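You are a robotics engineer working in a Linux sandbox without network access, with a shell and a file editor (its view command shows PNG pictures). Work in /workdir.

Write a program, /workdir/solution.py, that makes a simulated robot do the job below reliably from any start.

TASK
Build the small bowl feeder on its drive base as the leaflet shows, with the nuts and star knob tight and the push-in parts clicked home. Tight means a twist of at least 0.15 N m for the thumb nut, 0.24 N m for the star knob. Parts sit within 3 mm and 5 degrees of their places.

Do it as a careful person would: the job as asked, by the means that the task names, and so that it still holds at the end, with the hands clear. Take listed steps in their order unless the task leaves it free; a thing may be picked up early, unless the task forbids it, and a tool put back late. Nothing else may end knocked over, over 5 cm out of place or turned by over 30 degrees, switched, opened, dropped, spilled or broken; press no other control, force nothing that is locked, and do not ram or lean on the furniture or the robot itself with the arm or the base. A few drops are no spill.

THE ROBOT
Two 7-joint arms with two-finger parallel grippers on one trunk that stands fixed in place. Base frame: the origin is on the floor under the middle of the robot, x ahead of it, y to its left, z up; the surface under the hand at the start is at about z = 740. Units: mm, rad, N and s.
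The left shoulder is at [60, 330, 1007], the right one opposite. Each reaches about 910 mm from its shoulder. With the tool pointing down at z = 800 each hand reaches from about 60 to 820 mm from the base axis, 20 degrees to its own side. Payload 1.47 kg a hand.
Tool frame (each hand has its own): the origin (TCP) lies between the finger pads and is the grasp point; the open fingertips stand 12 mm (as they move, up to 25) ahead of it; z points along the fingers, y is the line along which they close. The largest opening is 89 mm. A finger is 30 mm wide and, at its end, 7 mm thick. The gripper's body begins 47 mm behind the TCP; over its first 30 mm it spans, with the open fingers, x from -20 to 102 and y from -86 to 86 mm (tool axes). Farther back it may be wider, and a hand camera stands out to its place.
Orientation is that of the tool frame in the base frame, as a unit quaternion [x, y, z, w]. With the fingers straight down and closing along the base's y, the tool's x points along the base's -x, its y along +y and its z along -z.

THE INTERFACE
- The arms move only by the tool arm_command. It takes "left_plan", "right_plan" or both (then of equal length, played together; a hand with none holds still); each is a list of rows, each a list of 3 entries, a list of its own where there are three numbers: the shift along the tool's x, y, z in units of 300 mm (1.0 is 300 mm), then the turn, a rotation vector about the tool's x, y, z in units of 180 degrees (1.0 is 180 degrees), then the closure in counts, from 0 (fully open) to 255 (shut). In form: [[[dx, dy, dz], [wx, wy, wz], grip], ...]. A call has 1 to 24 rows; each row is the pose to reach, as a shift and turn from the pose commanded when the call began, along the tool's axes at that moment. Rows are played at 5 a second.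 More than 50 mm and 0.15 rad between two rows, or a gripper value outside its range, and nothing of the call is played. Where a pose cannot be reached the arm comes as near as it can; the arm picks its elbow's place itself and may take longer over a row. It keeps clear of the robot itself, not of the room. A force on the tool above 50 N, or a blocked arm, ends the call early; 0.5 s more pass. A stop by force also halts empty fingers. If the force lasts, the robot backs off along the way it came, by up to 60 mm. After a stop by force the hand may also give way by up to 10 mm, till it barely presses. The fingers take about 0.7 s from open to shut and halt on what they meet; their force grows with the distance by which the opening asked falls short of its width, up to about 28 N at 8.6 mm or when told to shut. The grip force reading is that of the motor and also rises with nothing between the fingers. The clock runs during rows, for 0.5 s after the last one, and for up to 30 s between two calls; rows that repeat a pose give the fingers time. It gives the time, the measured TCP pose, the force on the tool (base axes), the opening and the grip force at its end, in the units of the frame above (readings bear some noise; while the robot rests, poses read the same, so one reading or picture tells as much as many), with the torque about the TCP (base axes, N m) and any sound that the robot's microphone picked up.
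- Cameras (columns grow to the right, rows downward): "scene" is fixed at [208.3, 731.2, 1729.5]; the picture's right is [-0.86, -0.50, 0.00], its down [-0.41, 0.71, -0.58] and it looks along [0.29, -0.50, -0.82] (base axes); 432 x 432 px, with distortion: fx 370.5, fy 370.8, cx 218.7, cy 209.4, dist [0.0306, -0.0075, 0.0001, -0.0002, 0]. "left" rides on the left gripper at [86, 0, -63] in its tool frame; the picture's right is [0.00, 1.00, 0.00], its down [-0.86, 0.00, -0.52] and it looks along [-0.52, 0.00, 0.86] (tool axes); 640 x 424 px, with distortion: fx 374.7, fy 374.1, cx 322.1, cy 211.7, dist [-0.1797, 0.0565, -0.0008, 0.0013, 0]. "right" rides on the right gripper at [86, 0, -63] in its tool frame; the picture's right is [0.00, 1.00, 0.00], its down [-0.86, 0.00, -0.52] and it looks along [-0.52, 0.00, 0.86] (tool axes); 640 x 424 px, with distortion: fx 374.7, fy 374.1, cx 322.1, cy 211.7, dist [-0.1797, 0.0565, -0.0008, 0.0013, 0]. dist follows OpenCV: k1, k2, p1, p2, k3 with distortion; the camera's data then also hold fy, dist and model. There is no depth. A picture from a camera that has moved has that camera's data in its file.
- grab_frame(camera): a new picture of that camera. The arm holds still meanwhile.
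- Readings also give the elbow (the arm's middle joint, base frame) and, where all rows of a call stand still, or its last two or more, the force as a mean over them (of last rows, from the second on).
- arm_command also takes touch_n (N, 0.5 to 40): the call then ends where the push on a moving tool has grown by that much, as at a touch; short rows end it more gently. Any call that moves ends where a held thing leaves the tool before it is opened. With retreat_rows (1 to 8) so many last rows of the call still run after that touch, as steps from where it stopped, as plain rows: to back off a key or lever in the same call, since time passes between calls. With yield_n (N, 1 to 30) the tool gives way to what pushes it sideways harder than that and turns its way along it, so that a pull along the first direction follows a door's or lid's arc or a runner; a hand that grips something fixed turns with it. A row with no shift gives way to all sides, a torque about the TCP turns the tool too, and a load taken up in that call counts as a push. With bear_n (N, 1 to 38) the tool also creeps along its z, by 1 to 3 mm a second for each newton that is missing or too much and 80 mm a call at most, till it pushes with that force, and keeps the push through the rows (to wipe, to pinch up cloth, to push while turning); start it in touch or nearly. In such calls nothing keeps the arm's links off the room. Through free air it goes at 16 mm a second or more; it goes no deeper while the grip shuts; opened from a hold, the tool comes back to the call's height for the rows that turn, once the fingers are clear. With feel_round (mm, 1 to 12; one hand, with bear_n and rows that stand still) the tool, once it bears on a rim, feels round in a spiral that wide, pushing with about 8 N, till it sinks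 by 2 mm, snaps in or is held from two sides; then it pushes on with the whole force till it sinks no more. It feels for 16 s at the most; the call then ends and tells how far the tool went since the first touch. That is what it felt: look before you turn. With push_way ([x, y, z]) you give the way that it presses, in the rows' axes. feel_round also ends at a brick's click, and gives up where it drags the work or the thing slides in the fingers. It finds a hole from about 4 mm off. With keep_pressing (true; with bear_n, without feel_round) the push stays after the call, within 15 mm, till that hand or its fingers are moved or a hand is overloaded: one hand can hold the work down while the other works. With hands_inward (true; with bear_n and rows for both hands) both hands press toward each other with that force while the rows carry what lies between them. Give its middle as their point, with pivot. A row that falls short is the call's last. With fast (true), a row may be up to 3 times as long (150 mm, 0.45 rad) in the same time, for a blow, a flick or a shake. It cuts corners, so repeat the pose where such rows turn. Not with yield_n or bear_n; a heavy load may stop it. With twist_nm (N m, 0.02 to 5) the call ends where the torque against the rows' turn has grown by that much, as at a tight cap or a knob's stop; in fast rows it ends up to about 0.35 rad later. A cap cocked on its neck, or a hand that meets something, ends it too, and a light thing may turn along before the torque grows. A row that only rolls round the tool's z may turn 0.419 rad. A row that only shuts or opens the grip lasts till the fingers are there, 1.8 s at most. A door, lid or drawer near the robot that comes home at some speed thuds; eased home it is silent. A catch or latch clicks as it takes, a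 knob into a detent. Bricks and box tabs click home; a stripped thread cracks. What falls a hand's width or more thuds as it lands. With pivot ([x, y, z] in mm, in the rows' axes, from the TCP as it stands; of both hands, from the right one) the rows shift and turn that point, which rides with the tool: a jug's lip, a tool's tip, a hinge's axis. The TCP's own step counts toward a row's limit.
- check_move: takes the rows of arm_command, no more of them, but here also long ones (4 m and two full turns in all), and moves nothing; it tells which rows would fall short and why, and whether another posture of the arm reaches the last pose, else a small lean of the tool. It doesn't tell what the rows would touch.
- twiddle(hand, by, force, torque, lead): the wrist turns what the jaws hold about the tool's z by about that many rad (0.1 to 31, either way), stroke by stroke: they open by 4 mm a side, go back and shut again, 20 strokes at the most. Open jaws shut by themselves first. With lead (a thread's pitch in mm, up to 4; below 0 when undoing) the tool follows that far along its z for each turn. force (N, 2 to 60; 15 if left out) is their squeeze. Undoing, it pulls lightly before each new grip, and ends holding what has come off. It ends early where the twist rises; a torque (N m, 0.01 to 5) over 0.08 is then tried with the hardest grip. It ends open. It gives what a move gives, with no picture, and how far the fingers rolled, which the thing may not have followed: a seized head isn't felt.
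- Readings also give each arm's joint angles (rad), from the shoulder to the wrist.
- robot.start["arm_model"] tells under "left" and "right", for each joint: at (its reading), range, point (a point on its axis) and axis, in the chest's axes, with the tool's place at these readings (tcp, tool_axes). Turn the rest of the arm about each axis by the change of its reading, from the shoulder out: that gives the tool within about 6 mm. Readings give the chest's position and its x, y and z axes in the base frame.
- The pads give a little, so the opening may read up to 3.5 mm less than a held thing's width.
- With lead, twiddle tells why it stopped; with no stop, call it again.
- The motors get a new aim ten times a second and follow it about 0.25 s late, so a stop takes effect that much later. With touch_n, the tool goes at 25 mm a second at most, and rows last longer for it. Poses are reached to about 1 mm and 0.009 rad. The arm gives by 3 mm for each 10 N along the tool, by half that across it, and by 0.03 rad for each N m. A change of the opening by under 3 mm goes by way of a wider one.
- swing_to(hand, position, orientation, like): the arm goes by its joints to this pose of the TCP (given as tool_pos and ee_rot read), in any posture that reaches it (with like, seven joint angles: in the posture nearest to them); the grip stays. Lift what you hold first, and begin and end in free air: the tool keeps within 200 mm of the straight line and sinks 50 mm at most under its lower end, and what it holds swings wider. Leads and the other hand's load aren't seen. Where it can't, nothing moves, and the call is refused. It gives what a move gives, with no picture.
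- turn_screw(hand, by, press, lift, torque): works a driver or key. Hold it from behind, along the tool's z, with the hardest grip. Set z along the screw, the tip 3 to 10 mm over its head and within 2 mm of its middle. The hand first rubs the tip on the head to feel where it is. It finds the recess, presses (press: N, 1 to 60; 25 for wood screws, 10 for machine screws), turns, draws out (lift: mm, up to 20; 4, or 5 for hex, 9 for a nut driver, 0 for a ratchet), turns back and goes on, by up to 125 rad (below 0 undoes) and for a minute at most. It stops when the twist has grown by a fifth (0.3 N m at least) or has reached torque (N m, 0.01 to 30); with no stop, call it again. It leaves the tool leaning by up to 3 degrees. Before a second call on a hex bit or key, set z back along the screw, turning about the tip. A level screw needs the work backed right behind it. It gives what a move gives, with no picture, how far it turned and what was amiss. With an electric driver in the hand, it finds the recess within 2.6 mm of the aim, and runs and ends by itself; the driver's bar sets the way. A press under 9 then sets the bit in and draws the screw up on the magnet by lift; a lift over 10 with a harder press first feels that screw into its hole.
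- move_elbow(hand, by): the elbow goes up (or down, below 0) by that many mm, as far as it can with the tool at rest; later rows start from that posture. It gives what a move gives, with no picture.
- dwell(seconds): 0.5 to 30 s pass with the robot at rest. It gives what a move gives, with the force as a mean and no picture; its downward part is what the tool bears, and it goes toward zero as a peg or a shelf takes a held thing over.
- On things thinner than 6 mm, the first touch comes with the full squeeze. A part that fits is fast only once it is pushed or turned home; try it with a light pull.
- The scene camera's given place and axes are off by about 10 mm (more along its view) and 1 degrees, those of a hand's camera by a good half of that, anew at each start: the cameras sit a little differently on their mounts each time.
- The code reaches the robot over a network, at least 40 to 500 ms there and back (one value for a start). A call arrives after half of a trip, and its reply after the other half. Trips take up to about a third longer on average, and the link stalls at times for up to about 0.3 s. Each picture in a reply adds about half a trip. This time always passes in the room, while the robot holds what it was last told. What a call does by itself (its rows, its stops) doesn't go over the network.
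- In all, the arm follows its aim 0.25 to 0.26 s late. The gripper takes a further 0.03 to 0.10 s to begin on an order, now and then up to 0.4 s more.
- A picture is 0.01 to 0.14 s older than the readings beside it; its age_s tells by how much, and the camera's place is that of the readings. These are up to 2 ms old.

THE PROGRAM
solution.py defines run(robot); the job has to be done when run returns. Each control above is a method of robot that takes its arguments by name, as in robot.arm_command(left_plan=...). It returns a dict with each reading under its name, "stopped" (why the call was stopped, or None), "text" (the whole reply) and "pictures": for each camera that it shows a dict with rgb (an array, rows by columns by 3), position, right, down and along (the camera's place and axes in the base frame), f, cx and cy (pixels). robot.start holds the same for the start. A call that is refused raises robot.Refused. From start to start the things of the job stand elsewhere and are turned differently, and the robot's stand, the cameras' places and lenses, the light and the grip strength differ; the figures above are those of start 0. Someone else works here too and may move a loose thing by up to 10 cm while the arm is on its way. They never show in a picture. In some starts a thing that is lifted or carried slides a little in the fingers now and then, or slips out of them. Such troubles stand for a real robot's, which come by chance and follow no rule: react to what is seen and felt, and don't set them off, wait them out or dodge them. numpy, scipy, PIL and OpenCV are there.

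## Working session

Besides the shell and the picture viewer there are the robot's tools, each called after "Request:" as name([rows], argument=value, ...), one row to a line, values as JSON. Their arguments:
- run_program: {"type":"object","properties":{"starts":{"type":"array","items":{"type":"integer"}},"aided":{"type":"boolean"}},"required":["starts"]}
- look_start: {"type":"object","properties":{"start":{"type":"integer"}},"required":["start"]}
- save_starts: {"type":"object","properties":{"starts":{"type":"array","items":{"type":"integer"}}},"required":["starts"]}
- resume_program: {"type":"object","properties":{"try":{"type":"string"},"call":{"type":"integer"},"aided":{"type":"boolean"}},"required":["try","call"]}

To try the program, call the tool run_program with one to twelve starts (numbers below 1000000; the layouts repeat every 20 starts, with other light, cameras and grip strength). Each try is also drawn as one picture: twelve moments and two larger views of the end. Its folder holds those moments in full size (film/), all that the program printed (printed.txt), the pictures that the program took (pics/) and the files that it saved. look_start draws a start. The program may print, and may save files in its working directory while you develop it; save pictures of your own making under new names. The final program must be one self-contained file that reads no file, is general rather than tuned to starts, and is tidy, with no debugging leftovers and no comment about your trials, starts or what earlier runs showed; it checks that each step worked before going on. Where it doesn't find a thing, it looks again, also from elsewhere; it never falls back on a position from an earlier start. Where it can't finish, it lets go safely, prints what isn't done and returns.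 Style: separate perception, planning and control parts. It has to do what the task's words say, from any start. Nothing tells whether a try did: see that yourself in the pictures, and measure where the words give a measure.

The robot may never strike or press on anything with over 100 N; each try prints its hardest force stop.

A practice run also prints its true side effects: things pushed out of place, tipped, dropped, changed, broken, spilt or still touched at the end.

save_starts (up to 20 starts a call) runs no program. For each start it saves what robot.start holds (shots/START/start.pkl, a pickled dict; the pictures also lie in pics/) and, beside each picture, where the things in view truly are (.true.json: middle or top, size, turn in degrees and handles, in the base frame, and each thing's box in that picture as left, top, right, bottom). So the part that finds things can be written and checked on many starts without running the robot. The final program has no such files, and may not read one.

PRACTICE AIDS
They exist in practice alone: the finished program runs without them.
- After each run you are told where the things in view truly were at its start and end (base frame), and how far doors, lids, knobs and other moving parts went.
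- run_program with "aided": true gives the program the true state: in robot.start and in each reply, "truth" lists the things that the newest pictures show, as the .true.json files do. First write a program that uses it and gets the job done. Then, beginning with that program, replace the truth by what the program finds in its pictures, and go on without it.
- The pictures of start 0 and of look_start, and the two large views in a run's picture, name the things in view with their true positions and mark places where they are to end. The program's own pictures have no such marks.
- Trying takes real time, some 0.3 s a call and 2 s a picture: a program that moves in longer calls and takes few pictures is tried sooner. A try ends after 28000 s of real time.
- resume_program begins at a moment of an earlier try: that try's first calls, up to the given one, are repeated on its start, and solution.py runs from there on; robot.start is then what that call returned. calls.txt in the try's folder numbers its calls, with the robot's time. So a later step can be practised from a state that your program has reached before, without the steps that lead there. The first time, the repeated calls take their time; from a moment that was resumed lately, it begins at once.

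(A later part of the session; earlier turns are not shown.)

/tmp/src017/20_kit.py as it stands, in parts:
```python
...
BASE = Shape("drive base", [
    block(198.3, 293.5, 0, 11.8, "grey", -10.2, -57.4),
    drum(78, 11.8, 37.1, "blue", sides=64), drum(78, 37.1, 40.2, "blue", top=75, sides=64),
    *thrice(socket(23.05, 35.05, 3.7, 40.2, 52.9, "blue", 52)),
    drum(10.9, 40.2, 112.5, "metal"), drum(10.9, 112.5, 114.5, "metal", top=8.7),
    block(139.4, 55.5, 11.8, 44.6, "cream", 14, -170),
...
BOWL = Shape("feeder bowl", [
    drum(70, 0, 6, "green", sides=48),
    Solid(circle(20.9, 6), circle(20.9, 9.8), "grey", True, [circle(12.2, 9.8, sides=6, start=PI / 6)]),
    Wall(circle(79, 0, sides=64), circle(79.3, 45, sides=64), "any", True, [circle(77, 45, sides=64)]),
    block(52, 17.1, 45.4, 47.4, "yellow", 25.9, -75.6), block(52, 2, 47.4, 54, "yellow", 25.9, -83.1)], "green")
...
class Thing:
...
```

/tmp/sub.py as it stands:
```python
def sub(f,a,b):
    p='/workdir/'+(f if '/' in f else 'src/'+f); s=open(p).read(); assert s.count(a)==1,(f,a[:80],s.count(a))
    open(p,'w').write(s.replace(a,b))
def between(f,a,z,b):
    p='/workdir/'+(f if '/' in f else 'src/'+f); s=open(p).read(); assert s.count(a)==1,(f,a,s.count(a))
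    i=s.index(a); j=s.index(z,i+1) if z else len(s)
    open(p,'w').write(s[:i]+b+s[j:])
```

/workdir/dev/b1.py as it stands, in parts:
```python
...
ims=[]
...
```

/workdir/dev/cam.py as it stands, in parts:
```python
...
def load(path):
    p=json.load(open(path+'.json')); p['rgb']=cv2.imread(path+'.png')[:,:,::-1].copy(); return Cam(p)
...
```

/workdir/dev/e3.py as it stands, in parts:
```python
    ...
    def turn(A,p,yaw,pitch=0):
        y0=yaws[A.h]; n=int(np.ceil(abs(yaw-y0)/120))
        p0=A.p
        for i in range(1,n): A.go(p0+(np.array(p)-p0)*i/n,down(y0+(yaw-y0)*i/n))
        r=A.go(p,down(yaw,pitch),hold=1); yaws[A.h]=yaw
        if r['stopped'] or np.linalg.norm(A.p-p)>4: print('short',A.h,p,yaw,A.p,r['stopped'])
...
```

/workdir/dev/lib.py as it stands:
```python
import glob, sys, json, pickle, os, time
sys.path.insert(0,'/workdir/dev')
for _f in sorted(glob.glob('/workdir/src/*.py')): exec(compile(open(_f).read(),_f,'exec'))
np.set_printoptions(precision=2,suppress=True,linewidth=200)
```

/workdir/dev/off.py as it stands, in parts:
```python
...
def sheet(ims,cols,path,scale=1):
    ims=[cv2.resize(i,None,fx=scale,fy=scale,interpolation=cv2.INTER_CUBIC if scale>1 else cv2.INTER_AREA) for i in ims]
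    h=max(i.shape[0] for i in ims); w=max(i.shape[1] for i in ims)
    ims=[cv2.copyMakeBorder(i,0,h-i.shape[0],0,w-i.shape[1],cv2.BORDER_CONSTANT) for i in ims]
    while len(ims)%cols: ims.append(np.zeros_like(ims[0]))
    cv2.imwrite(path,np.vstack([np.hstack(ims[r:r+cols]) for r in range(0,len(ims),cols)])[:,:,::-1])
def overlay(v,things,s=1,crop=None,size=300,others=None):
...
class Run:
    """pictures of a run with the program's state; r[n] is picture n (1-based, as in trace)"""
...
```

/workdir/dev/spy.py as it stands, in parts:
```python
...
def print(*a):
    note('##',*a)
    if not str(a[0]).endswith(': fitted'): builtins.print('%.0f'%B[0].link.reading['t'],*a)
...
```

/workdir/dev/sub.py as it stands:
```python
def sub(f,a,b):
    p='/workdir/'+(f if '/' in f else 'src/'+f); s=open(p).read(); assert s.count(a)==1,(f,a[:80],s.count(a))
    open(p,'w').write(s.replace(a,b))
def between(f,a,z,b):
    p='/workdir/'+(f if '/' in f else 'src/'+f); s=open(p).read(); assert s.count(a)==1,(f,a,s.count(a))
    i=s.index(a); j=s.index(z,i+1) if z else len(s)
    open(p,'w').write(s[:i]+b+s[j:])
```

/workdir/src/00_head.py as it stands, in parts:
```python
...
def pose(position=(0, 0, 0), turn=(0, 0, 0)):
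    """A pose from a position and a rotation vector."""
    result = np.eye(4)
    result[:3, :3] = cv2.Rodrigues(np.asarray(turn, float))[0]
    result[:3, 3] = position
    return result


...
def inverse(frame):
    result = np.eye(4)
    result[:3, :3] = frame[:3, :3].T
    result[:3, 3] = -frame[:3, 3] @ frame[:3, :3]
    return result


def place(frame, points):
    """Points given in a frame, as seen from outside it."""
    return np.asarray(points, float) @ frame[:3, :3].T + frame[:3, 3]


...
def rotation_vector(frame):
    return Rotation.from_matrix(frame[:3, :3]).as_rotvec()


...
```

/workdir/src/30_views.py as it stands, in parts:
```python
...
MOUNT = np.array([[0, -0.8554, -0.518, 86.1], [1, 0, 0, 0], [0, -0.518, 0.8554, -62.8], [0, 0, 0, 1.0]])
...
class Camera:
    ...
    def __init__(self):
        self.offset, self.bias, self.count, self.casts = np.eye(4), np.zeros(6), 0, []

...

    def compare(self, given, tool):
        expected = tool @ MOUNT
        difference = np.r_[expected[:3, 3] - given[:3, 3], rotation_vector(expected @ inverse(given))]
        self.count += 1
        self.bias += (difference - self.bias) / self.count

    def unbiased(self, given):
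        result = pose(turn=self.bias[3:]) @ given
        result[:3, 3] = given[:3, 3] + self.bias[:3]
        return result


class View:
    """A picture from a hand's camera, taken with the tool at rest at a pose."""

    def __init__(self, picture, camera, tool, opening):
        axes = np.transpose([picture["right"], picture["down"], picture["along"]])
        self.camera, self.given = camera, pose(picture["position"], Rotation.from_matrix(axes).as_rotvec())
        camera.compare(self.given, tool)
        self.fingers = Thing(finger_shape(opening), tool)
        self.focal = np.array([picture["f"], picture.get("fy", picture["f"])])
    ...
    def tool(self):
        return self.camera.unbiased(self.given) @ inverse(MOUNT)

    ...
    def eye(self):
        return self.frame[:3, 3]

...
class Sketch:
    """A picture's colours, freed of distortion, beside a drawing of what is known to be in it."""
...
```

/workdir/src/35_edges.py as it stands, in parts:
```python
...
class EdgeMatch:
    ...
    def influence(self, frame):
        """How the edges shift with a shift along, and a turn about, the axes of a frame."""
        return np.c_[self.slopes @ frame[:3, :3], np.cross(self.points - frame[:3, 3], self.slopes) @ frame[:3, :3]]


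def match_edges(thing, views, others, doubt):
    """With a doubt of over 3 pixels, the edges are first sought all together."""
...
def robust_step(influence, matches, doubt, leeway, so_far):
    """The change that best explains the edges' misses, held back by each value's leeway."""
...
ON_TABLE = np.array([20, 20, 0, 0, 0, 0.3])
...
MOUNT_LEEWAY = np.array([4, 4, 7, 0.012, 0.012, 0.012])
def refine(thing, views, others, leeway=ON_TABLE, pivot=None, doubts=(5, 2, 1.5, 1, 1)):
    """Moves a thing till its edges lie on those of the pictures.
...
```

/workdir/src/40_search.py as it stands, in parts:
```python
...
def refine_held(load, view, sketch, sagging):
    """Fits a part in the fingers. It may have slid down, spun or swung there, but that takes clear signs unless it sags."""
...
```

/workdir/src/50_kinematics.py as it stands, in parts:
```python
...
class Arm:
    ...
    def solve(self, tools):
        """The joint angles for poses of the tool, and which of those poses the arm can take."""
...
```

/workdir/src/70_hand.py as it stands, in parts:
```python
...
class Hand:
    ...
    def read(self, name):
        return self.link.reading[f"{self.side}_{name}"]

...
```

```bash
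cd /workdir; export OMP_NUM_THREADS=1; cat > dev/r18.py <<'EOF'
from off import *
r=Run('020_start18'); ims=[]
for h in r.cams: print(h,r.cams[h].offset[:3,3],np.degrees(rotation_vector(r.cams[h].offset)))
for k in (59,60,68,69):
    v=r[k]; nxt=r[k+1]
    if v.load:
        seen=refine_held(v.load,v,Sketch(v,r.meta[-1]['table'],[t for t in v.things if t.shape is not BOWL]),True)
        th=[Thing(BOWL,v.tool@seen.pose)]; print(k,(seen.middle-v.load.middle),np.degrees(rotation_vector(seen.pose@inverse(v.load.pose))),seen.score)
    else: th=[t for t in nxt.things if t.shape is BOWL]
    ims.append(overlay(v,th,1.4))
sheet(ims,2,'/workdir/v/a.png')
EOF
cd dev; python r18.py; head -c 600 ../runs/020_start18/trace.txt; grep 'confirm' ../runs/020_start18/trace.txt | cut -c1-80 | head -30
```

```text
left [5.85 9.7  7.18] [-0.1   0.23  0.41]
right [ 9.07  5.84 -3.01] [-0.41  0.71  0.39]
60 [-2.84  0.8   0.6 ] [-1.65 -2.41  0.34] 0.3734159578739788
68 [-1.49  0.88  0.83] [-1.59 -2.15 -1.51] 0.38034266524953064
  40   101 survey [ 308. -604. 1032.  712.] base 0.32 leaflet 0.75 plate 0.65 coil 0.64 bowl 0.64 rack 0.49 cone 0.74 rail 0.66 switch 0.55 pack 0.55 pack 0.50 pack 0.48 knob 0.82 nut 0.73 nut 0.71 nut 0.66 fuse 0.65 sensor 0.63 relay 0.57 knob 0.39 post 1.00 pillar 1.00 pillar 1.00 [580.  105.2   0. ] tilt 0 yaw 0
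  40   101 pick speed knob [ 453.9 -288.4    0. ] tilt 0 yaw 2 right cost 0.0 grip 0.0 lean 0 -> 0 to [548.1 -64.9  46. ] tilt 0 yaw -90
  43   139   confirm speed knob pic 15 [-0.2 -0.7  0. ] 0.70
  48   147   gripped 23.2
  50   151   held pic 16 [0. 0. 0.] [0. 0. 0.] 0.60 677
  5  43   139   confirm speed knob pic 15 [-0.2 -0.7  0. ] 0.70
  66   186   confirm fuse pic 20 [-0.2 -0.4  0. ] 0.52
  94   235   confirm relay pic 25 [ 0.  -0.4  0. ] 0.65
 122   290   confirm magnet coil pic 30 [-0.1  0.3 -0. ] 0.51
 146   341   confirm spring pack pic 35 [-1. -0. -0.] 0.25
 161   372   confirm spring pack pic 38 [-1.  0.  0.] 0.18
 198   430   confirm spring pack pic 41 [ 0.1 -0.  -0. ] 0.31
 221   478   confirm armature plate pic 44 [-1.  -0.4  0. ] 0.07
 237   512   confirm thumb nut pic 47 [-1.7 -0.2  0. ] 0.31
 269   705   confirm thumb nut pic 51 [-1.6 -0.3  0. ] 0.45
 299   904   confirm thumb nut pic 55 [-0.1 -0.2 -0. ] 0.68
 328  1098   confirm feeder bowl pic 59 [-1.8 -1.  -0. ] 0.18
 403  1197   confirm feeder bowl pic 63 [-0.5 -0.1 -0. ] 0.18
 472  1290   confirm feeder bowl pic 67 [ 0.1 -0.1 -0. ] 0.23
 535  1375   confirm centre cone pic 70 [-1.8 -0.4  0. ] 0.66
 555  1418   confirm star knob pic 73 [-0.1 -0.3 -0. ] 0.62
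 595  1652   confirm rail pillar pic 79 [ 0.2 -0.2  0. ] 0.68
 618  1699   confirm rail pillar pic 84 [ 0.3 -0.1 -0. ] 0.66
 640  1745   confirm feed rail pic 89 [0.5 0.1 0. ] 0.25
 659  1780   confirm rail sensor pic 92 [-0.5 -0.2 -0. ] 0.67
 684  1829   confirm square post pic 97 [-0.1 -0.6  0. ] 0.77
 700  1859   confirm level switch pic 100 [-0.2  0.  -0. ] 0.34
```

View /workdir/v/a.png

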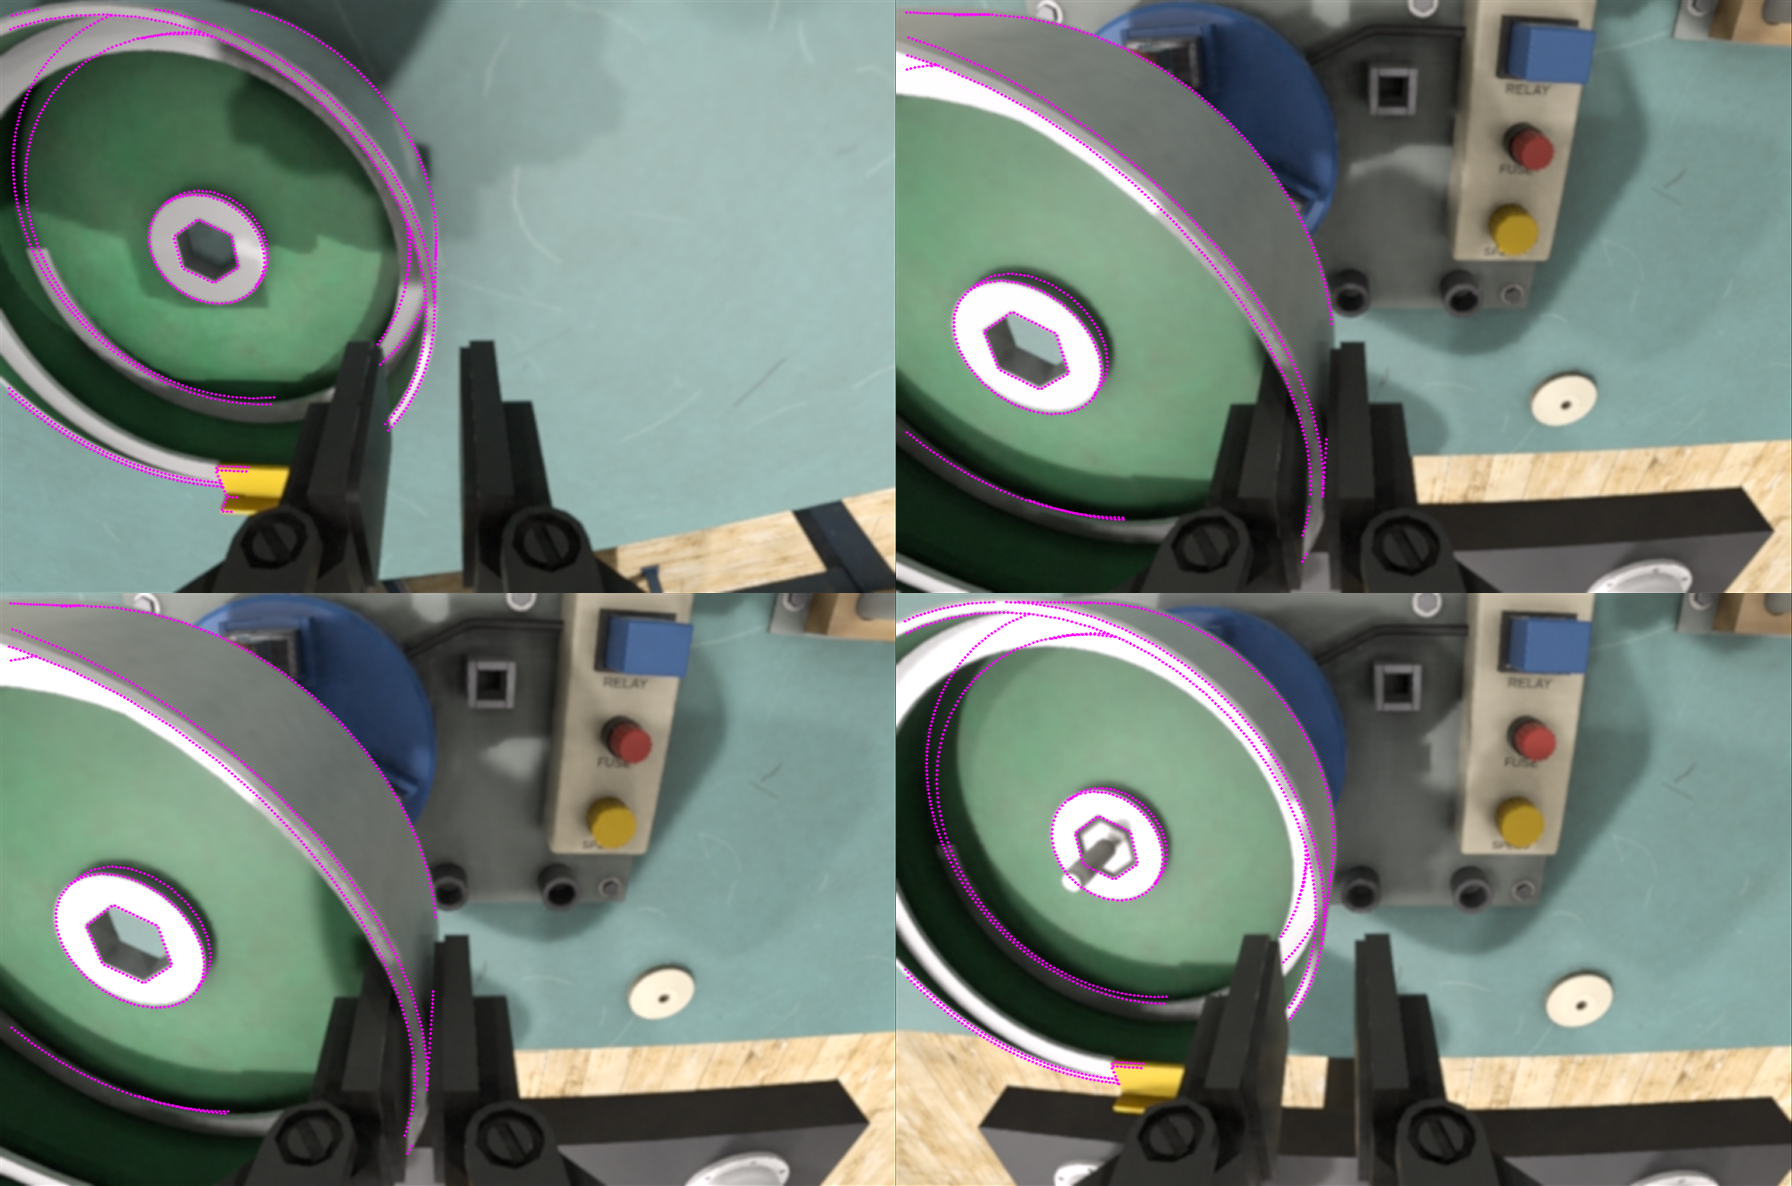

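```bash
cd /workdir; export OMP_NUM_THREADS=1; cat > dev/c1.py <<'EOF'
from off import *
import lib
def cal(pairs,things,doubts,leeway_m):
    cameras=list(dict.fromkeys(v.camera for v,_ in pairs))
    leeway=np.r_[np.tile(leeway_m,len(cameras)),np.tile(ON_TABLE,len(things))]
    for doubt in doubts:
        matches,rows=[],[]
        for k,thing in enumerate(things,len(cameras)):
            for v,others in pairs:
                if others is None: oth=[o for o in things if o is not thing]
                elif thing.shape is BASE: oth=others
                else: continue
                for match in match_edges(thing,[v],oth,doubt):
                    row=np.zeros((len(match.misses),len(leeway)//6,6))
                    row[:,cameras.index(v.camera)]=-match.influence(v.frame); row[:,k]=match.influence(thing.pose)
                    matches.append(match); rows.append(row.reshape(len(row),-1))
        so_far=np.r_[np.ravel([[c.offset[:3,3],rotation_vector(c.offset)] for c in cameras]),np.zeros(6*len(things))]
        steps=robust_step(np.vstack(rows),matches,doubt,leeway,so_far).reshape(-1,2,3)
        for c,s in zip(cameras,steps): c.offset=c.offset@pose(*s)
        for t,s in zip(things,steps[len(cameras):]): t.pose=t.pose@pose(*s)
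for name in sys.argv[1:]:
    r=Run(name); things=[replace(t) for t in r[15].things if t.shape.plain]
    pairs=[(r[k],None) for k in range(1,15)]
    before={h:c.offset.copy() for h,c in r.cams.items()}; b0=things[0].pose.copy()
    def rep(tag):
        out=name.ljust(12)+tag
        for h,c in r.cams.items():
            d=inverse(before[h])@c.offset
            out+=' | %s %s %s at120 %s'%(h[0],d[:3,3].round(1),np.degrees(rotation_vector(d)).round(2),(place(d,(0,0,120))-[0,0,120]).round(1))
        print(out,(things[0].pose-b0)[:2,3].round(1),flush=True)
    cal(pairs,things,(2,1.5,1,1,1),MOUNT_LEEWAY); rep('far  ')
    for h in ('left','right'):
        ks=[k for k in range(15,min(len(r),47)) if r.meta[k-1]['hand']==h and np.linalg.norm(r[k].eye-things[0].middle)<290 and r[k].load is None]
        pairs+=[(r[k],[t for t in r[k+1].things if t.shape is not BASE]) for k in ks[-6:]]
    cal(pairs,things,(3,2,1.5,1,1,1),MOUNT_LEEWAY); rep('close')
EOF
cd dev; (python c1.py 020_start18 020_start16 020_start19 020_start25 > /tmp/a.txt & python c1.py 020_start29 020_start31 020_start32 020_start33 > /tmp/b.txt; wait); cat /tmp/a.txt /tmp/b.txt
```

```text
020_start18 far   | l [-0.6  0.5 -0.2] [ 0.05  0.09 -0.11] at120 [-0.4  0.4 -0.2] | r [-0.3  0.  -0. ] [ 0.01  0.06 -0.1 ] at120 [-0.2  0.  -0. ] [-0.7 -0.1]
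020_start18 close | l [ 0.  -0.4 -0.3] [-0.06  0.03 -0.16] at120 [ 0.1 -0.3 -0.3] | r [-0.3 -0.3  0.2] [-0.03  0.06 -0.18] at120 [-0.1 -0.2  0.2] [-1.  -0.1]
020_start16 far   | l [ 0.1 -0.1  0. ] [-0.01 -0.01  0.01] at120 [ 0.1 -0.1  0. ] | r [ 0.1 -0.   0.2] [ 0.01  0.   -0.  ] at120 [ 0.1 -0.   0.2] [-0.   0.2]
020_start16 close | l [-0.  -0.1  0.1] [-0.02  0.01  0.02] at120 [-0.  -0.1  0.1] | r [0.2 0.  0.4] [ 0.02 -0.01  0.01] at120 [ 0.1 -0.   0.4] [-0.   0.1]
020_start19 far   | l [0.  0.1 0. ] [ 0.01 -0.    0.02] at120 [0. 0. 0.] | r [0.1 0.1 0. ] [ 0.01 -0.02  0.03] at120 [0.1 0.  0. ] [-0.1  0. ]
020_start19 close | l [ 0.  -0.4  0.2] [-0.05 -0.01 -0.01] at120 [ 0.  -0.3  0.2] | r [0.1 0.  0.3] [ 0.01 -0.02  0.02] at120 [0.1 0.  0.3] [-0.1 -0.1]
020_start25 far   | l [-0.1  0.1 -0.1] [ 0.01  0.01 -0.03] at120 [-0.1  0.  -0.1] | r [-0.1 -0.1 -0. ] [-0.02  0.02 -0.03] at120 [-0.1 -0.1 -0. ] [-0.1 -0. ]
020_start25 close | l [ 0.  -0.3 -0. ] [-0.03 -0.   -0.02] at120 [-0.  -0.2 -0. ] | r [-0.1 -0.5  0.2] [-0.07  0.02 -0.02] at120 [-0.1 -0.3  0.2] [-0.2 -0. ]
020_start29 far   | l [-0.   0.1  0.1] [ 0.02 -0.01  0.03] at120 [-0.   0.1  0.1] | r [ 0.1 -0.   0.1] [-0.   -0.02  0.02] at120 [ 0.  -0.   0.1] [-0.  -0.1]
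020_start29 close | l [-0.2  0.1  0.1] [0.03 0.02 0.04] at120 [-0.2  0.1  0.1] | r [-0.  -0.1  0.3] [-0.02 -0.01  0.  ] at120 [-0.  -0.1  0.3] [-0.  -0.1]
020_start31 far   | l [ 0. -0.  0.] [ 0.   -0.01  0.01] at120 [-0. -0.  0.] | r [-0. -0. -0.] [-0.01 -0.    0.01] at120 [-0. -0. -0.] [-0. -0.]
020_start31 close | l [-0.2  0.1  0.2] [0.02 0.02 0.02] at120 [-0.2  0.   0.2] | r [-0.  -0.3  0.2] [-0.06 -0.    0.01] at120 [-0.  -0.2  0.2] [-0.1 -0. ]
020_start32 far   | l [ 0.1  0.  -0. ] [-0.   -0.01  0.02] at120 [ 0.1  0.  -0. ] | r [ 0.1 -0.  -0.1] [-0.01  0.   -0.  ] at120 [ 0.1 -0.  -0.1] [-0.  0.]
020_start32 close | l [ 0.2 -0.3 -0.1] [-0.04 -0.03  0.01] at120 [ 0.2 -0.2 -0.1] | r [-0.  -0.1  0.1] [-0.02  0.02  0.01] at120 [-0.  -0.1  0.1] [ 0. -0.]
020_start33 far   | l [-0. -0.  0.] [ 0.   -0.    0.02] at120 [-0. -0.  0.] | r [0. 0. 0.] [0.01 0.   0.  ] at120 [ 0. -0.  0.] [-0.1 -0. ]
020_start33 close | l [-0.1 -0.   0.1] [0.   0.01 0.03] at120 [-0.1 -0.   0.1] | r [ 0.2 -0.5  0.2] [-0.06 -0.03 -0.  ] at120 [ 0.2 -0.3  0.2] [-0. -0.]
```

```bash
cd /workdir; export OMP_NUM_THREADS=1; ls shots/18 shots/18/pics; python - <<'EOF'
import json,glob
for f in glob.glob('/workdir/shots/18/pics/*scene*.true.json'):
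    d=json.load(open(f)); print(str(d)[:900])
EOF
cat > dev/c2.py <<'EOF'
from off import *
exec(open('c1.py').read().split('for name in')[0])
name=sys.argv[1]
r=Run(name); things=[replace(t) for t in r[15].things if t.shape.plain]
pairs=[(r[k],None) for k in range(1,15)]
before={h:c.offset.copy() for h,c in r.cams.items()}; b0=things[0].pose.copy()
def rep(tag):
    out=name.ljust(12)+tag
    for h,c in r.cams.items():
        d=inverse(before[h])@c.offset
        out+=' | %s %s %s at120 %s'%(h[0],d[:3,3].round(1),np.degrees(rotation_vector(d)).round(2),(place(d,(0,0,120))-[0,0,120]).round(1))
    print(out,things[0].pose[:2,3].round(1),'%.3f'%refine(things[0],[v for v,_ in pairs],things[1:],doubts=(1,)).score,flush=True)
rep('')
for _ in range(5): cal(pairs,things,(2,2,1.5),MOUNT_LEEWAY); rep('far  ')
ims=[overlay(r[k],things[:1],1,crop=things[0],size=500,others=things) for k in (2,6,9,10,12,13)]
sheet(ims,3,'/workdir/v/a.png')
EOF
cd dev; python c2.py 020_start18
```

```text
shots/18:
pics
start.pkl

shots/18/pics:
000_left.json
000_left.png
000_left.true.json
000_right.json
000_right.png
000_right.true.json
000_scene.json
000_scene.png
000_scene.true.json
{'time_s': 0.0, 'things': [{'name': 'magnet coil', 'centre': [715.0, 19.0, 768.0], 'size': [48.0, 46.0, 56.0], 'yaw': -164.0, 'tilt': 0, 'foot_top_z': [740.0, 796.0], 'box': [229, 136, 243, 156]}, {'name': 'leaf spring pack', 'centre': [398.0, 147.0, 788.0], 'size': [35.0, 22.0, 97.0], 'yaw': -75.0, 'tilt': 0, 'foot_top_z': [740.0, 837.0], 'box': [186, 235, 193, 248]}, {'name': 'leaf spring pack', 'centre': [405.0, 68.0, 788.0], 'size': [35.0, 22.0, 97.0], 'yaw': -88.0, 'tilt': 0, 'foot_top_z': [740.0, 837.0], 'box': [213, 233, 224, 245]}, {'name': 'leaf spring pack', 'centre': [642.0, 324.0, 788.0], 'size': [35.0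, 22.0, 97.0], 'yaw': -116.0, 'tilt': 0, 'foot_top_z': [740.0, 837.0], 'box': [134, 157, 147, 173]}, {'name': 'armature plate', 'centre': [427.0, 317.0, 773.0], 'size': [115.0, 108.0, 67.0], 'yaw': -48.0, 'tilt': 0, 'foot_top_z': [740.0, 807.0], 'box': [128, 218, 160, 255]}, {'n
020_start18  | l [0. 0. 0.] [0. 0. 0.] at120 [-0. -0.  0.] | r [0. 0. 0.] [0. 0. 0.] at120 [-0.  0. -0.] [580.  105.2] 0.520
020_start18 far   | l [-0.5  0.2 -0.2] [ 0.01  0.08 -0.11] at120 [-0.3  0.2 -0.2] | r [-0.3 -0.  -0. ] [ 0.    0.06 -0.1 ] at120 [-0.2 -0.  -0. ] [579.3 105.1] 0.562
020_start18 far   | l [-0.5  0.2 -0.2] [ 0.01  0.08 -0.11] at120 [-0.3  0.2 -0.2] | r [-0.3 -0.  -0. ] [ 0.    0.06 -0.1 ] at120 [-0.2 -0.  -0. ] [579.3 105.1] 0.562
020_start18 far   | l [-0.5  0.2 -0.2] [ 0.01  0.08 -0.11] at120 [-0.3  0.2 -0.2] | r [-0.3 -0.  -0. ] [ 0.    0.06 -0.1 ] at120 [-0.2 -0.  -0. ] [579.3 105.1] 0.562
020_start18 far   | l [-0.5  0.2 -0.2] [ 0.01  0.08 -0.11] at120 [-0.3  0.2 -0.2] | r [-0.3 -0.  -0. ] [ 0.    0.06 -0.1 ] at120 [-0.2 -0.  -0. ] [579.3 105.1] 0.563
020_start18 far   | l [-0.5  0.2 -0.2] [ 0.01  0.08 -0.11] at120 [-0.3  0.2 -0.2] | r [-0.3 -0.  -0. ] [ 0.    0.06 -0.1 ] at120 [-0.2 -0.  -0. ] [579.3 105.1] 0.563
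```

```bash
cd /workdir; export OMP_NUM_THREADS=1; cat > dev/c3.py <<'EOF'
from off import *
for name in sys.argv[1:]:
    r=Run(name)
    for h in ('left','right'):
        D=[]
        for k,(f,m) in enumerate(zip(r.fs,r.meta)):
            if m['hand']!=h: continue
            p=json.load(open(f+'.json')); ax=np.transpose([p['right'],p['down'],p['along']]); given=pose(p['position'],Rotation.from_matrix(ax).as_rotvec())
            e=m['tool']@MOUNT; D.append(np.r_[e[:3,3]-given[:3,3],np.degrees(rotation_vector(e@inverse(given)))])
        D=np.array(D); print(name,h,len(D),'first7',D[:7].mean(0),'all',D.mean(0),'sd',D.std(0))
        if name=='020_start18' and h=='left': print(D[:16])
EOF
cd dev; python c3.py 020_start18 020_start16 020_start19 020_start25 020_start29
```

```text
020_start18 left 49 first7 [-0.14  0.86  1.03  0.    0.06 -0.  ] all [-1.46  0.53  0.9   0.02  0.12 -0.01] sd [1.31 1.86 0.41 0.06 0.07 0.05]
[[ 0.    3.28  1.14 -0.02  0.09  0.01]
 [-0.1   3.38  0.94 -0.03  0.09  0.  ]
 [-0.37 -1.8   0.9   0.01  0.04  0.02]
 [-0.12 -1.6   1.1  -0.05  0.05  0.06]
 [ 0.09 -1.57  1.2  -0.06  0.04 -0.05]
 [-2.58  2.08  0.88  0.06  0.07 -0.04]
 [ 2.1   2.23  1.07  0.12  0.05 -0.01]
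 [-2.97  2.58 -0.63  0.06  0.29  0.06]
 [-2.55  2.44  0.57  0.05  0.04 -0.04]
 [-2.23  2.45  0.52  0.07  0.11  0.01]
 [-1.87 -0.93  0.97 -0.04  0.15 -0.04]
 [-0.13  3.47  0.97  0.04  0.08 -0.02]
 [-1.14 -1.61  0.79 -0.    0.21 -0.05]
 [-0.31 -1.97  0.86  0.04  0.1  -0.02]
 [-0.14 -1.64  0.43 -0.01  0.1   0.01]
 [-1.03  3.6   0.86  0.14  0.03 -0.02]]
020_start18 right 56 first7 [ 1.43  0.27 -1.61  0.03  0.09  0.01] all [ 1.38  0.25 -1.56  0.01  0.1  -0.01] sd [0.18 0.21 0.26 0.07 0.05 0.04]
020_start16 left 26 first7 [ 0.66  0.69 -0.63  0.05 -0.02  0.03] all [ 0.66  0.71 -0.6   0.07 -0.03  0.03] sd [0.29 0.15 0.24 0.07 0.06 0.06]
020_start16 right 67 first7 [ 1.02 -1.09 -1.76  0.02 -0.04  0.05] all [ 1.02 -1.   -1.61  0.04 -0.02  0.02] sd [0.2  0.25 0.54 0.08 0.07 0.05]
020_start19 left 22 first7 [-0.42  0.59 -0.61 -0.04  0.05  0.06] all [-0.38  0.57 -0.62 -0.05  0.06  0.06] sd [0.17 0.19 0.15 0.06 0.05 0.04]
020_start19 right 73 first7 [ 1.12  0.6  -1.38 -0.05  0.05  0.02] all [ 1.01  0.6  -1.38 -0.03  0.08  0.04] sd [0.22 0.19 0.24 0.07 0.06 0.05]
020_start25 left 43 first7 [ 0.72 -0.07 -0.53 -0.01  0.04  0.02] all [ 0.63  0.01 -0.56 -0.01  0.08  0.03] sd [0.21 0.22 0.17 0.07 0.06 0.05]
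020_start25 right 50 first7 [-0.08 -1.12 -1.31  0.    0.08  0.03] all [-0.09 -1.04 -1.21 -0.04  0.07  0.03] sd [0.16 0.19 0.3  0.07 0.06 0.05]
020_start29 left 19 first7 [-0.19  0.81 -0.6   0.02 -0.11  0.04] all [-0.3   0.8  -0.58 -0.02 -0.13  0.07] sd [0.25 0.13 0.17 0.08 0.05 0.04]
020_start29 right 79 first7 [ 1.35  0.4  -1.69 -0.01 -0.1   0.05] all [ 1.33  0.43 -1.65 -0.01 -0.09  0.07] sd [0.2  0.24 0.23 0.06 0.06 0.07]
```

```bash
cd /workdir; export OMP_NUM_THREADS=1; cat > dev/c3.py <<'EOF'
from lib import *
for name in sorted(os.listdir('/workdir/runs')):
    d='/workdir/runs/'+name
    if not os.path.exists(d+'/meta.pkl') or name<'015': continue
    meta=pickle.load(open(d+'/meta.pkl','rb'))
    fs=[f[:-4] for f in sorted(glob.glob(d+'/pics/*.png'),key=lambda f:int(os.path.basename(f).split('_')[0])) if not os.path.basename(f).startswith('000')]
    if len(fs)!=len(meta): continue
    out=name.ljust(12)
    for h in ('left','right'):
        A,y,y2=[],[],[]
        for f,m in zip(fs,meta):
            if m['hand']!=h: continue
            p=json.load(open(f+'.json')); ax=np.transpose([p['right'],p['down'],p['along']]); given=pose(p['position'],Rotation.from_matrix(ax).as_rotvec())
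            e=m['tool']@MOUNT; A.append(np.c_[np.eye(3),m['tool'][:3,:3]]); y.append(e[:3,3]-given[:3,3]); y2.append(np.degrees(rotation_vector(e@inverse(given))))
        A=np.vstack(A); y=np.ravel(y); y2=np.ravel(y2)
        x=np.linalg.solve(A.T@A+1e-2*np.eye(6),A.T@y); x2=np.linalg.solve(A.T@A+1e-2*np.eye(6),A.T@y2)
        out+=' | b %s m %s rot %s sd %.2f'%(x[:3].round(1),x[3:].round(1),x2[3:].round(2),np.std(y-A@x))
    print(out)
EOF
cd dev; python c3.py | sed 's/\[ */[/g; s/  */ /g'; cat ../runs/020_start18/pics/005_left.json; python -c "
import pickle
s=pickle.load(open('/workdir/shots/18/start.pkl','rb')); print(s.keys()); print(s['text'][:1500]); print({k:v for k,v in s['pictures']['left'].items() if k!='rgb'})"
```

```text
016_start0 | b [0.7 -0.1 -0.8] m [-0. -0.1 -0.2] rot [-0.01 -0.07 0.03] sd 0.15 | b [0. -1.2 -1.5] m [-0.1 0. -0. ] rot [-0.04 -0.05 -0.23] sd 0.16
016_start9 | b [0.5 -0.3 -0.2] m [-0.1 0.1 0.3] rot [0.02 -0.04 0.01] sd 0.15 | b [-0.6 -0.7 -0.6] m [-0.1 0. 0.6] rot [0.02 -0.05 -0.03] sd 0.21
017_start0 | b [0.8 -0. -0.3] m [-0.1 0. 0.2] rot [0. -0.05 -0.02] sd 0.21 | b [-0.1 -1.2 -0.8] m [-0.1 0. 0.7] rot [0. -0.06 0.1 ] sd 0.19
017_start2 | b [0.6 -0.7 -0.7] m [-0.1 0. -0.1] rot [-0. -0.04 0.08] sd 0.21 | b [-1.2 -0.9 -2. ] m [-0.1 0. -0.3] rot [-0. -0.05 0.19] sd 0.21
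017_start5 | b [0.4 -0.7 -0.2] m [-0.1 -0.1 0.4] rot [-0.01 -0.06 -0.05] sd 0.21 | b [-1.1 -0.6 -1.1] m [-0.1 0. 0.3] rot [0. -0.06 -0.01] sd 0.19
017_start9 | b [0.5 -0.3 -0.2] m [0. 0.1 0.3] rot [-0.01 -0.07 -0.01] sd 0.15 | b [-0.6 -0.8 -0.9] m [-0.1 0. 0.4] rot [-0. -0.06 -0.03] sd 0.20
018_start1 | b [0.3 -0.5 -1.2] m [-0. -0. -0.6] rot [-0.01 -0.08 -0.06] sd 0.22 | b [-0.9 -0.5 -1.3] m [-0.1 0. 0. ] rot [0. -0.05 -0.13] sd 0.19
018_start10 | b [-0.6 -0.6 -0.2] m [-0.1 -0.1 0.4] rot [-0. -0.07 0.01] sd 0.15 | b [-1. 1. -0.9] m [-0.1 -0. 0.6] rot [0. -0.06 -0.23] sd 0.20
018_start11 | b [-0.6 0.4 -0.1] m [-0.1 0. 0.4] rot [0.01 -0.06 -0.03] sd 0.17 | b [0.6 0.9 -0.8] m [-0.1 -0. 0.5] rot [0.01 -0.05 -0.22] sd 0.23
018_start12 | b [-0.2 0.9 -0.3] m [-0.1 -0. 0.3] rot [0. -0.06 0.02] sd 0.19 | b [1.4 0.4 -1.3] m [-0.1 -0. 0.4] rot [0.01 -0.06 -0. ] sd 0.18
018_start13 | b [-0.5 0.7 -1.4] m [0.1 -0.1 -0.8] rot [0.02 -0.06 0.06] sd 0.14 | b [1.1 1. -0.9] m [-0.1 -0. 0.7] rot [-0.01 -0.06 -0. ] sd 0.18
018_start14 | b [0.2 -0.7 -0.1] m [-0.1 0.1 0.3] rot [0.02 -0.05 -0.28] sd 0.35 | b [-1. -0.2 -1. ] m [-0.1 0. 0.3] rot [0. -0.06 -0.02] sd 0.22
018_start15 | b [-0.4 0.6 -0.2] m [-0.1 -0. 0.4] rot [0.01 -0.06 -0.02] sd 0.20 | b [1. 0.7 -1.1] m [1.3 -0. -1.8] rot [0. -0.06 0. ] sd 0.20
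018_start3 | b [-0.9 0.1 -0.1] m [-0.1 -0. 0.5] rot [0.02 -0.05 0.18] sd 0.20 | b [0.1 1.4 -0.7] m [-0.1 -0. 0.9] rot [0.01 -0.06 0.07] sd 0.18
018_start4 | b [-0.4 -0.9 -1. ] m [0. -0. -0.4] rot [-0. -0.06 -0.03] sd 0.21 | b [-1.4 0.5 -1.3] m [-0.1 -0. 0.4] rot [-0.01 -0.05 0.01] sd 0.19
018_start6 | b [0.2 -0.9 -0.2] m [-0. 0. 0.4] rot [0.02 -0.06 -0.09] sd 0.25 | b [-1.4 -0.4 -1.4] m [-0.1 -0.1 0.3] rot [-0.01 -0.06 0.09] sd 0.20
018_start7 | b [-0.7 0.2 -0.4] m [-0.1 -0. 0.1] rot [0. -0.07 -0.09] sd 0.22 | b [0.3 1.2 -1.5] m [-0.1 -0.1 0. ] rot [-0.01 -0.06 -0.08] sd 0.18
018_start8 | b [0.6 0.3 -1. ] m [-0.1 -0.1 -0.3] rot [-0.01 -0.06 0.1 ] sd 0.19 | b [0.4 -1.1 -0.8] m [-0.1 -0.1 0.6] rot [-0.01 -0.06 0.04] sd 0.20
020_start16 | b [0.7 0.7 0.4] m [-0.1 0. 1. ] rot [-0.02 -0.06 -0.12] sd 0.23 | b [1.1 -1. -1.2] m [-0.1 -0. 0.4] rot [0.01 -0.07 -0.05] sd 0.36
020_start17 | b [-0.1 0.8 -0.4] m [0.1 -0.1 0.3] rot [0. -0.06 -0.16] sd 0.16 | b [1.3 0.2 -1.2] m [-0.1 -0. 0.4] rot [0. -0.07 0.01] sd 0.18
020_start18 | b [-0.1 0.9 -0.2] m [-2.6 0. -1.2] rot [0.01 -0.05 -0.03] sd 0.29 | b [1.4 0.3 -0.9] m [-0.1 0. 0.6] rot [0. -0.06 0.12] sd 0.22
020_start19 | b [-0.4 0.6 -0.9] m [-0.1 -0.1 -0.3] rot [-0. -0.06 0.09] sd 0.16 | b [1. 0.6 -0.9] m [-0. -0. 0.5] rot [-0. -0.06 -0.12] sd 0.22
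020_start20 | b [0.2 -0.7 -0.3] m [-0.1 0. 0.3] rot [0. -0.07 -0.06] sd 0.21 | b [-1.1 -0.3 -1. ] m [-0.1 -0. 0.4] rot [-0. -0.06 0.03] sd 0.22
020_start25 | b [0.6 -0. 0. ] m [-0.1 0. 0.6] rot [-0.01 -0.06 -0.16] sd 0.19 | b [-0.1 -1. -1.1] m [-0. -0. 0.2] rot [0. -0.07 -0.09] sd 0.22
020_start29 | b [-0.3 0.8 -0.4] m [-0.1 0. 0.1] rot [-0.01 -0.07 0.24] sd 0.18 | b [1.3 0.4 -1.4] m [-0. 0. 0.2] rot [-0. -0.06 -0.05] sd 0.22
020_start31 | b [-0.6 -0.3 -0.4] m [-0.1 -0. -0. ] rot [0.02 -0.08 0.05] sd 0.44 | b [-0.5 1.1 -1.1] m [-0.1 0.1 0.3] rot [-0. -0.05 0.19] sd 0.21
020_start32 | b [0.7 0.6 -0.7] m [-0.1 0.1 -0.2] rot [0.01 -0.06 0.02] sd 0.21 | b [1. -1. -1.] m [-0.1 -0. 0.6] rot [-0.01 -0.06 -0.01] sd 0.20
020_start33 | b [0.6 0.3 -0.2] m [-0. 0. 0.3] rot [-0. -0.07 0.13] sd 0.18 | b [0.5 -0.9 -1.2] m [-0.1 -0. 0. ] rot [0.01 -0.07 -0.16] sd 0.20
020_start34 | b [0.6 -0.1 -0.5] m [-0.2 0.1 0. ] rot [0. -0.07 0.13] sd 0.20 | b [0. -1.1 -1.6] m [-0.1 0. -0.3] rot [-0.01 -0.05 0.24] sd 0.19
020_start35 | b [0.7 -0.1 -0.2] m [-0.1 -0. 0.4] rot [-0.02 -0.06 0.09] sd 0.20 | b [-0.2 -1.2 -1.2] m [-0.1 0. 0.2] rot [-0. -0.06 0.04] sd 0.17
{"position": [510.5, 296.1, 1142.0], "right": [-1.0, 0.0002, -0.0015], "down": [-0.0006, 0.8567, 0.5159], "along": [0.0014, 0.5159, -0.8567], "f": 374.7, "cx": 322.1, "cy": 211.7, "fy": 374.1, "dist": [-0.1797, 0.0565, -0.0008, 0.0013, 0], "model": "radial", "age_s": 0.113}dict_keys(['stopped', 'text', 't', 'left_tool_pos', 'left_ee_rot', 'left_ft_force', 'left_ft_torque', 'left_gripper_width', 'left_grip_force', 'left_joint angles', 'left_elbow', 'right_tool_pos', 'right_ee_rot', 'right_ft_force', 'right_ft_torque', 'right_gripper_width', 'right_grip_force', 'right_joint angles', 'right_elbow', 'chest position', 'chest axes', 'pictures',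 'arm_model'])
t: 0.0
left_tool_pos: [377.2, 105.8, 1136.6]
left_ee_rot: [0.0, 1.0, 0.0, 0.0]
left_ft_force: [0.2, 0.4, -0.3]
left_ft_torque: [0.0, 0.03, -0.02]
left_gripper_width: 89.0
left_grip_force: 0.1
left_joint angles: [0.88, -0.284, -0.213, 1.838, -0.059, 1.581, -2.468]
left_elbow: [50.8, 360.9, 1303.8]
right_tool_pos: [420.2, -193.6, 1072.4]
right_ee_rot: [0.0, 1.0, 0.0, 0.001]
right_ft_force: [0.3, -0.2, -0.5]
right_ft_torque: [0.01, 0.0, -0.01]
right_gripper_width: 88.6
right_grip_force: 0.1
right_joint angles: [1.421, -0.52, -0.817, 2.046, -0.374, 1.477, -2.429]
right_elbow: [82.0, -448.3, 1277.8]
chest position: [-0.2, 0.0, 1007.1]
chest axes: [[1.0, 0.0004, 0.0], [-0.0004, 1.0, 0.0], [0.0, 0.0, 1.0]]
{'position': array([ 288.4,  104.7, 1198.5]), 'right': array([-9.e-04,  1.e+00, -2.e-04]), 'down': array([0.8551, 0.0009, 0.5184]), 'along': array([ 5.184e-01,  3.000e-04, -8.551e-01]), 'f': 374.7, 'cx': 322.1, 'cy': 211.7, 'fy': 374.1, 'dist': array([-0.1797,  0.0565, -0.0008,  0.0013,  0.    ]), 'model': 'radial', 'age_s': 0.118}
```

```bash
cd /workdir; export OMP_NUM_THREADS=1; python - <<'EOF'
exec(open('/workdir/dev/sub.py').read())
sub('30_views.py',"self.offset, self.bias, self.count, self.casts = np.eye(4), np.zeros(6), 0, []","self.offset, self.casts = np.eye(4), []\n        self.differences, self.shift, self.turn = [], np.zeros(6), np.zeros(3)")
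between('30_views.py','    def compare(self','class View:','''    def compare(self, given, tool):
        """Learns how its data differ from the readings: by a shift in the room, a shift on the hand and a turn."""
        expected = tool @ MOUNT
        self.differences.append((np.c_[np.eye(3), given[:3, :3]], expected[:3, 3] - given[:3, 3], rotation_vector(expected @ inverse(given))))
        slopes, shifts, turns = zip(*self.differences)
        self.shift = np.linalg.lstsq(np.vstack([*slopes, 0.15 * np.eye(6)]), np.r_[np.ravel(shifts), np.zeros(6)])[0]
        self.turn = np.mean(turns, 0)

    def unbiased(self, given):
        result = pose(turn=self.turn) @ given
        result[:3, 3] = given[:3, 3] + self.shift[:3] + given[:3, :3] @ self.shift[3:]
        return result


''')
EOF
cat > dev/c4.py <<'EOF'
from off import *
for name in sys.argv[1:]:
    r=Run(name); out=[]
    for k in range(1,len(r)+1):
        v=r[k]; d=(v.tool-v.m['tool'])[:3,3]
        if np.linalg.norm(d)>0.9: out.append('%d%s %s %s'%(k,v.hand[0],d.round(1),v.load.shape.name if v.load else ''))
    print(name,out)
EOF
cd dev; python c4.py 020_start18 020_start31 020_start16 018_start14 018_start15 018_start6; python c2.py 020_start18
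```

```text
020_start18 ['25r [-0.5 -0.9 -1.4] ', '30l [ 0.8 -0.1  1. ] ', '59l [-0.6 -1.3 -1.3] ', '63l [-0.7  0.3 -1.4] ']
020_start31 ['33l [-1.1 -0.1 -1.9] ', '83r [-0.4  0.9  0.5] ', '102l [-1.1  0.6 -4.3] ']
020_start16 ['30r [-1.1 -1.5 -4.1] ']
018_start14 ['57l [-0.1  0.  -1.9] ', '88r [ 0.8 -0.7  0.5] ']
018_start15 ['26r [ 0.  -0.6 -1.2] relay']
018_start6 []
020_start18  | l [0. 0. 0.] [0. 0. 0.] at120 [-0. -0.  0.] | r [0. 0. 0.] [0. 0. 0.] at120 [-0.  0. -0.] [580.  105.2] 0.458
020_start18 far   | l [-0.1 -2.3 -1.5] [-0.02  0.01 -0.02] at120 [-0.1 -2.3 -1.5] | r [-0.1 -0.  -0.1] [-0.    0.02 -0.02] at120 [-0.  -0.  -0.1] [579.9 105.2] 0.619
020_start18 far   | l [-0.1 -2.3 -1.5] [-0.02  0.01 -0.02] at120 [-0.1 -2.3 -1.5] | r [-0.1 -0.  -0.1] [ 0.    0.02 -0.02] at120 [-0.  -0.  -0.1] [579.9 105.2] 0.619
020_start18 far   | l [-0.1 -2.3 -1.5] [-0.02  0.01 -0.02] at120 [-0.1 -2.3 -1.5] | r [-0.1 -0.  -0.1] [-0.    0.02 -0.02] at120 [-0.  -0.  -0.1] [579.9 105.2] 0.620
020_start18 far   | l [-0.1 -2.3 -1.5] [-0.02  0.01 -0.02] at120 [-0.1 -2.3 -1.5] | r [-0.1 -0.  -0.1] [ 0.    0.02 -0.02] at120 [-0.  -0.  -0.1] [579.9 105.2] 0.620
020_start18 far   | l [-0.1 -2.3 -1.5] [-0.02  0.01 -0.02] at120 [-0.1 -2.3 -1.5] | r [-0.1 -0.  -0.1] [ 0.    0.02 -0.02] at120 [-0.  -0.  -0.1] [579.9 105.2] 0.619
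```

```bash
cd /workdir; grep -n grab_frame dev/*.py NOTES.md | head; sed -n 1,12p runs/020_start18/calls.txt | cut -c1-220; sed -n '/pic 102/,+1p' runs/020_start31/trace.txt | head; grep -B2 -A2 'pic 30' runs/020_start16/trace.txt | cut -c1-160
```

```text
dev/e1.py:11:        r=robot.grab_frame(camera='left')
dev/e2.py:14:        r=robot.grab_frame(camera=A.h)
dev/e3.py:13:        r=robot.grab_frame(camera=A.h); l=st['last']
dev/e4.py:21:        r=robot.grab_frame(camera=h.side); l=st['last']
dev/spy.py:61:    def grab_frame(s,**k):
dev/spy.py:62:        r=s.r.grab_frame(**k); TRUTH[0]=r.get('truth'); return r
dev/x_cone.py:8:        tr=robot.grab_frame(camera='right')['truth']
dev/xlib.py:21:        r=s.link.robot.grab_frame(camera=h.side); v=View(r['pictures'][h.side],h.camera,h.tool,h.opening); s.log.append(dict(tag=tag,hand=h.side,truth=r.get('truth'),load=h.load and (h.load.shape.name,h.load.pose.tolist()),**{k:x for k,x in s.link.reading.items() if k not in('pictures','text','truth','arm_model')})); json.dump(s.log,open('log.json','w')); return v
dev/xlib.py:87:    r=x.link.robot.grab_frame(camera=h.side); t=[t for t in r.get('truth') or [] if name in t['name']]
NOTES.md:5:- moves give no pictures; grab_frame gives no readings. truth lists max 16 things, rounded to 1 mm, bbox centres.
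1 2.3 s swing_to
2 5.1 s swing_to
3 7.8 s arm_command
4 8.0 s grab_frame
5 11.1 s arm_command
6 11.2 s grab_frame
7 16.7 s arm_command
8 18.9 s arm_command
9 19.0 s grab_frame
10 22.1 s arm_command
11 22.2 s grab_frame
12 27.8 s arm_command
 586  1742   confirm level switch pic 102 [-2.1  0.8 -0. ] 0.24
 591  1750   gripped 28.1
 123   278 ## relay: fitted
 123   278 pick magnet coil [560.7 162.7   0. ] tilt 0 yaw -1 right cost 0.0 grip 0.0 lean 0 -> 0 to [480.    5.2  40. ] tilt 0 yaw 135
 125   287   confirm magnet coil pic 30 [ 0.4 -0.8  0. ] 0.49
 131   296   gripped 47.2
 133   300   held pic 31 [ 0. -0.  0.] [ 0. -0.  0.] 0.40 1497
```

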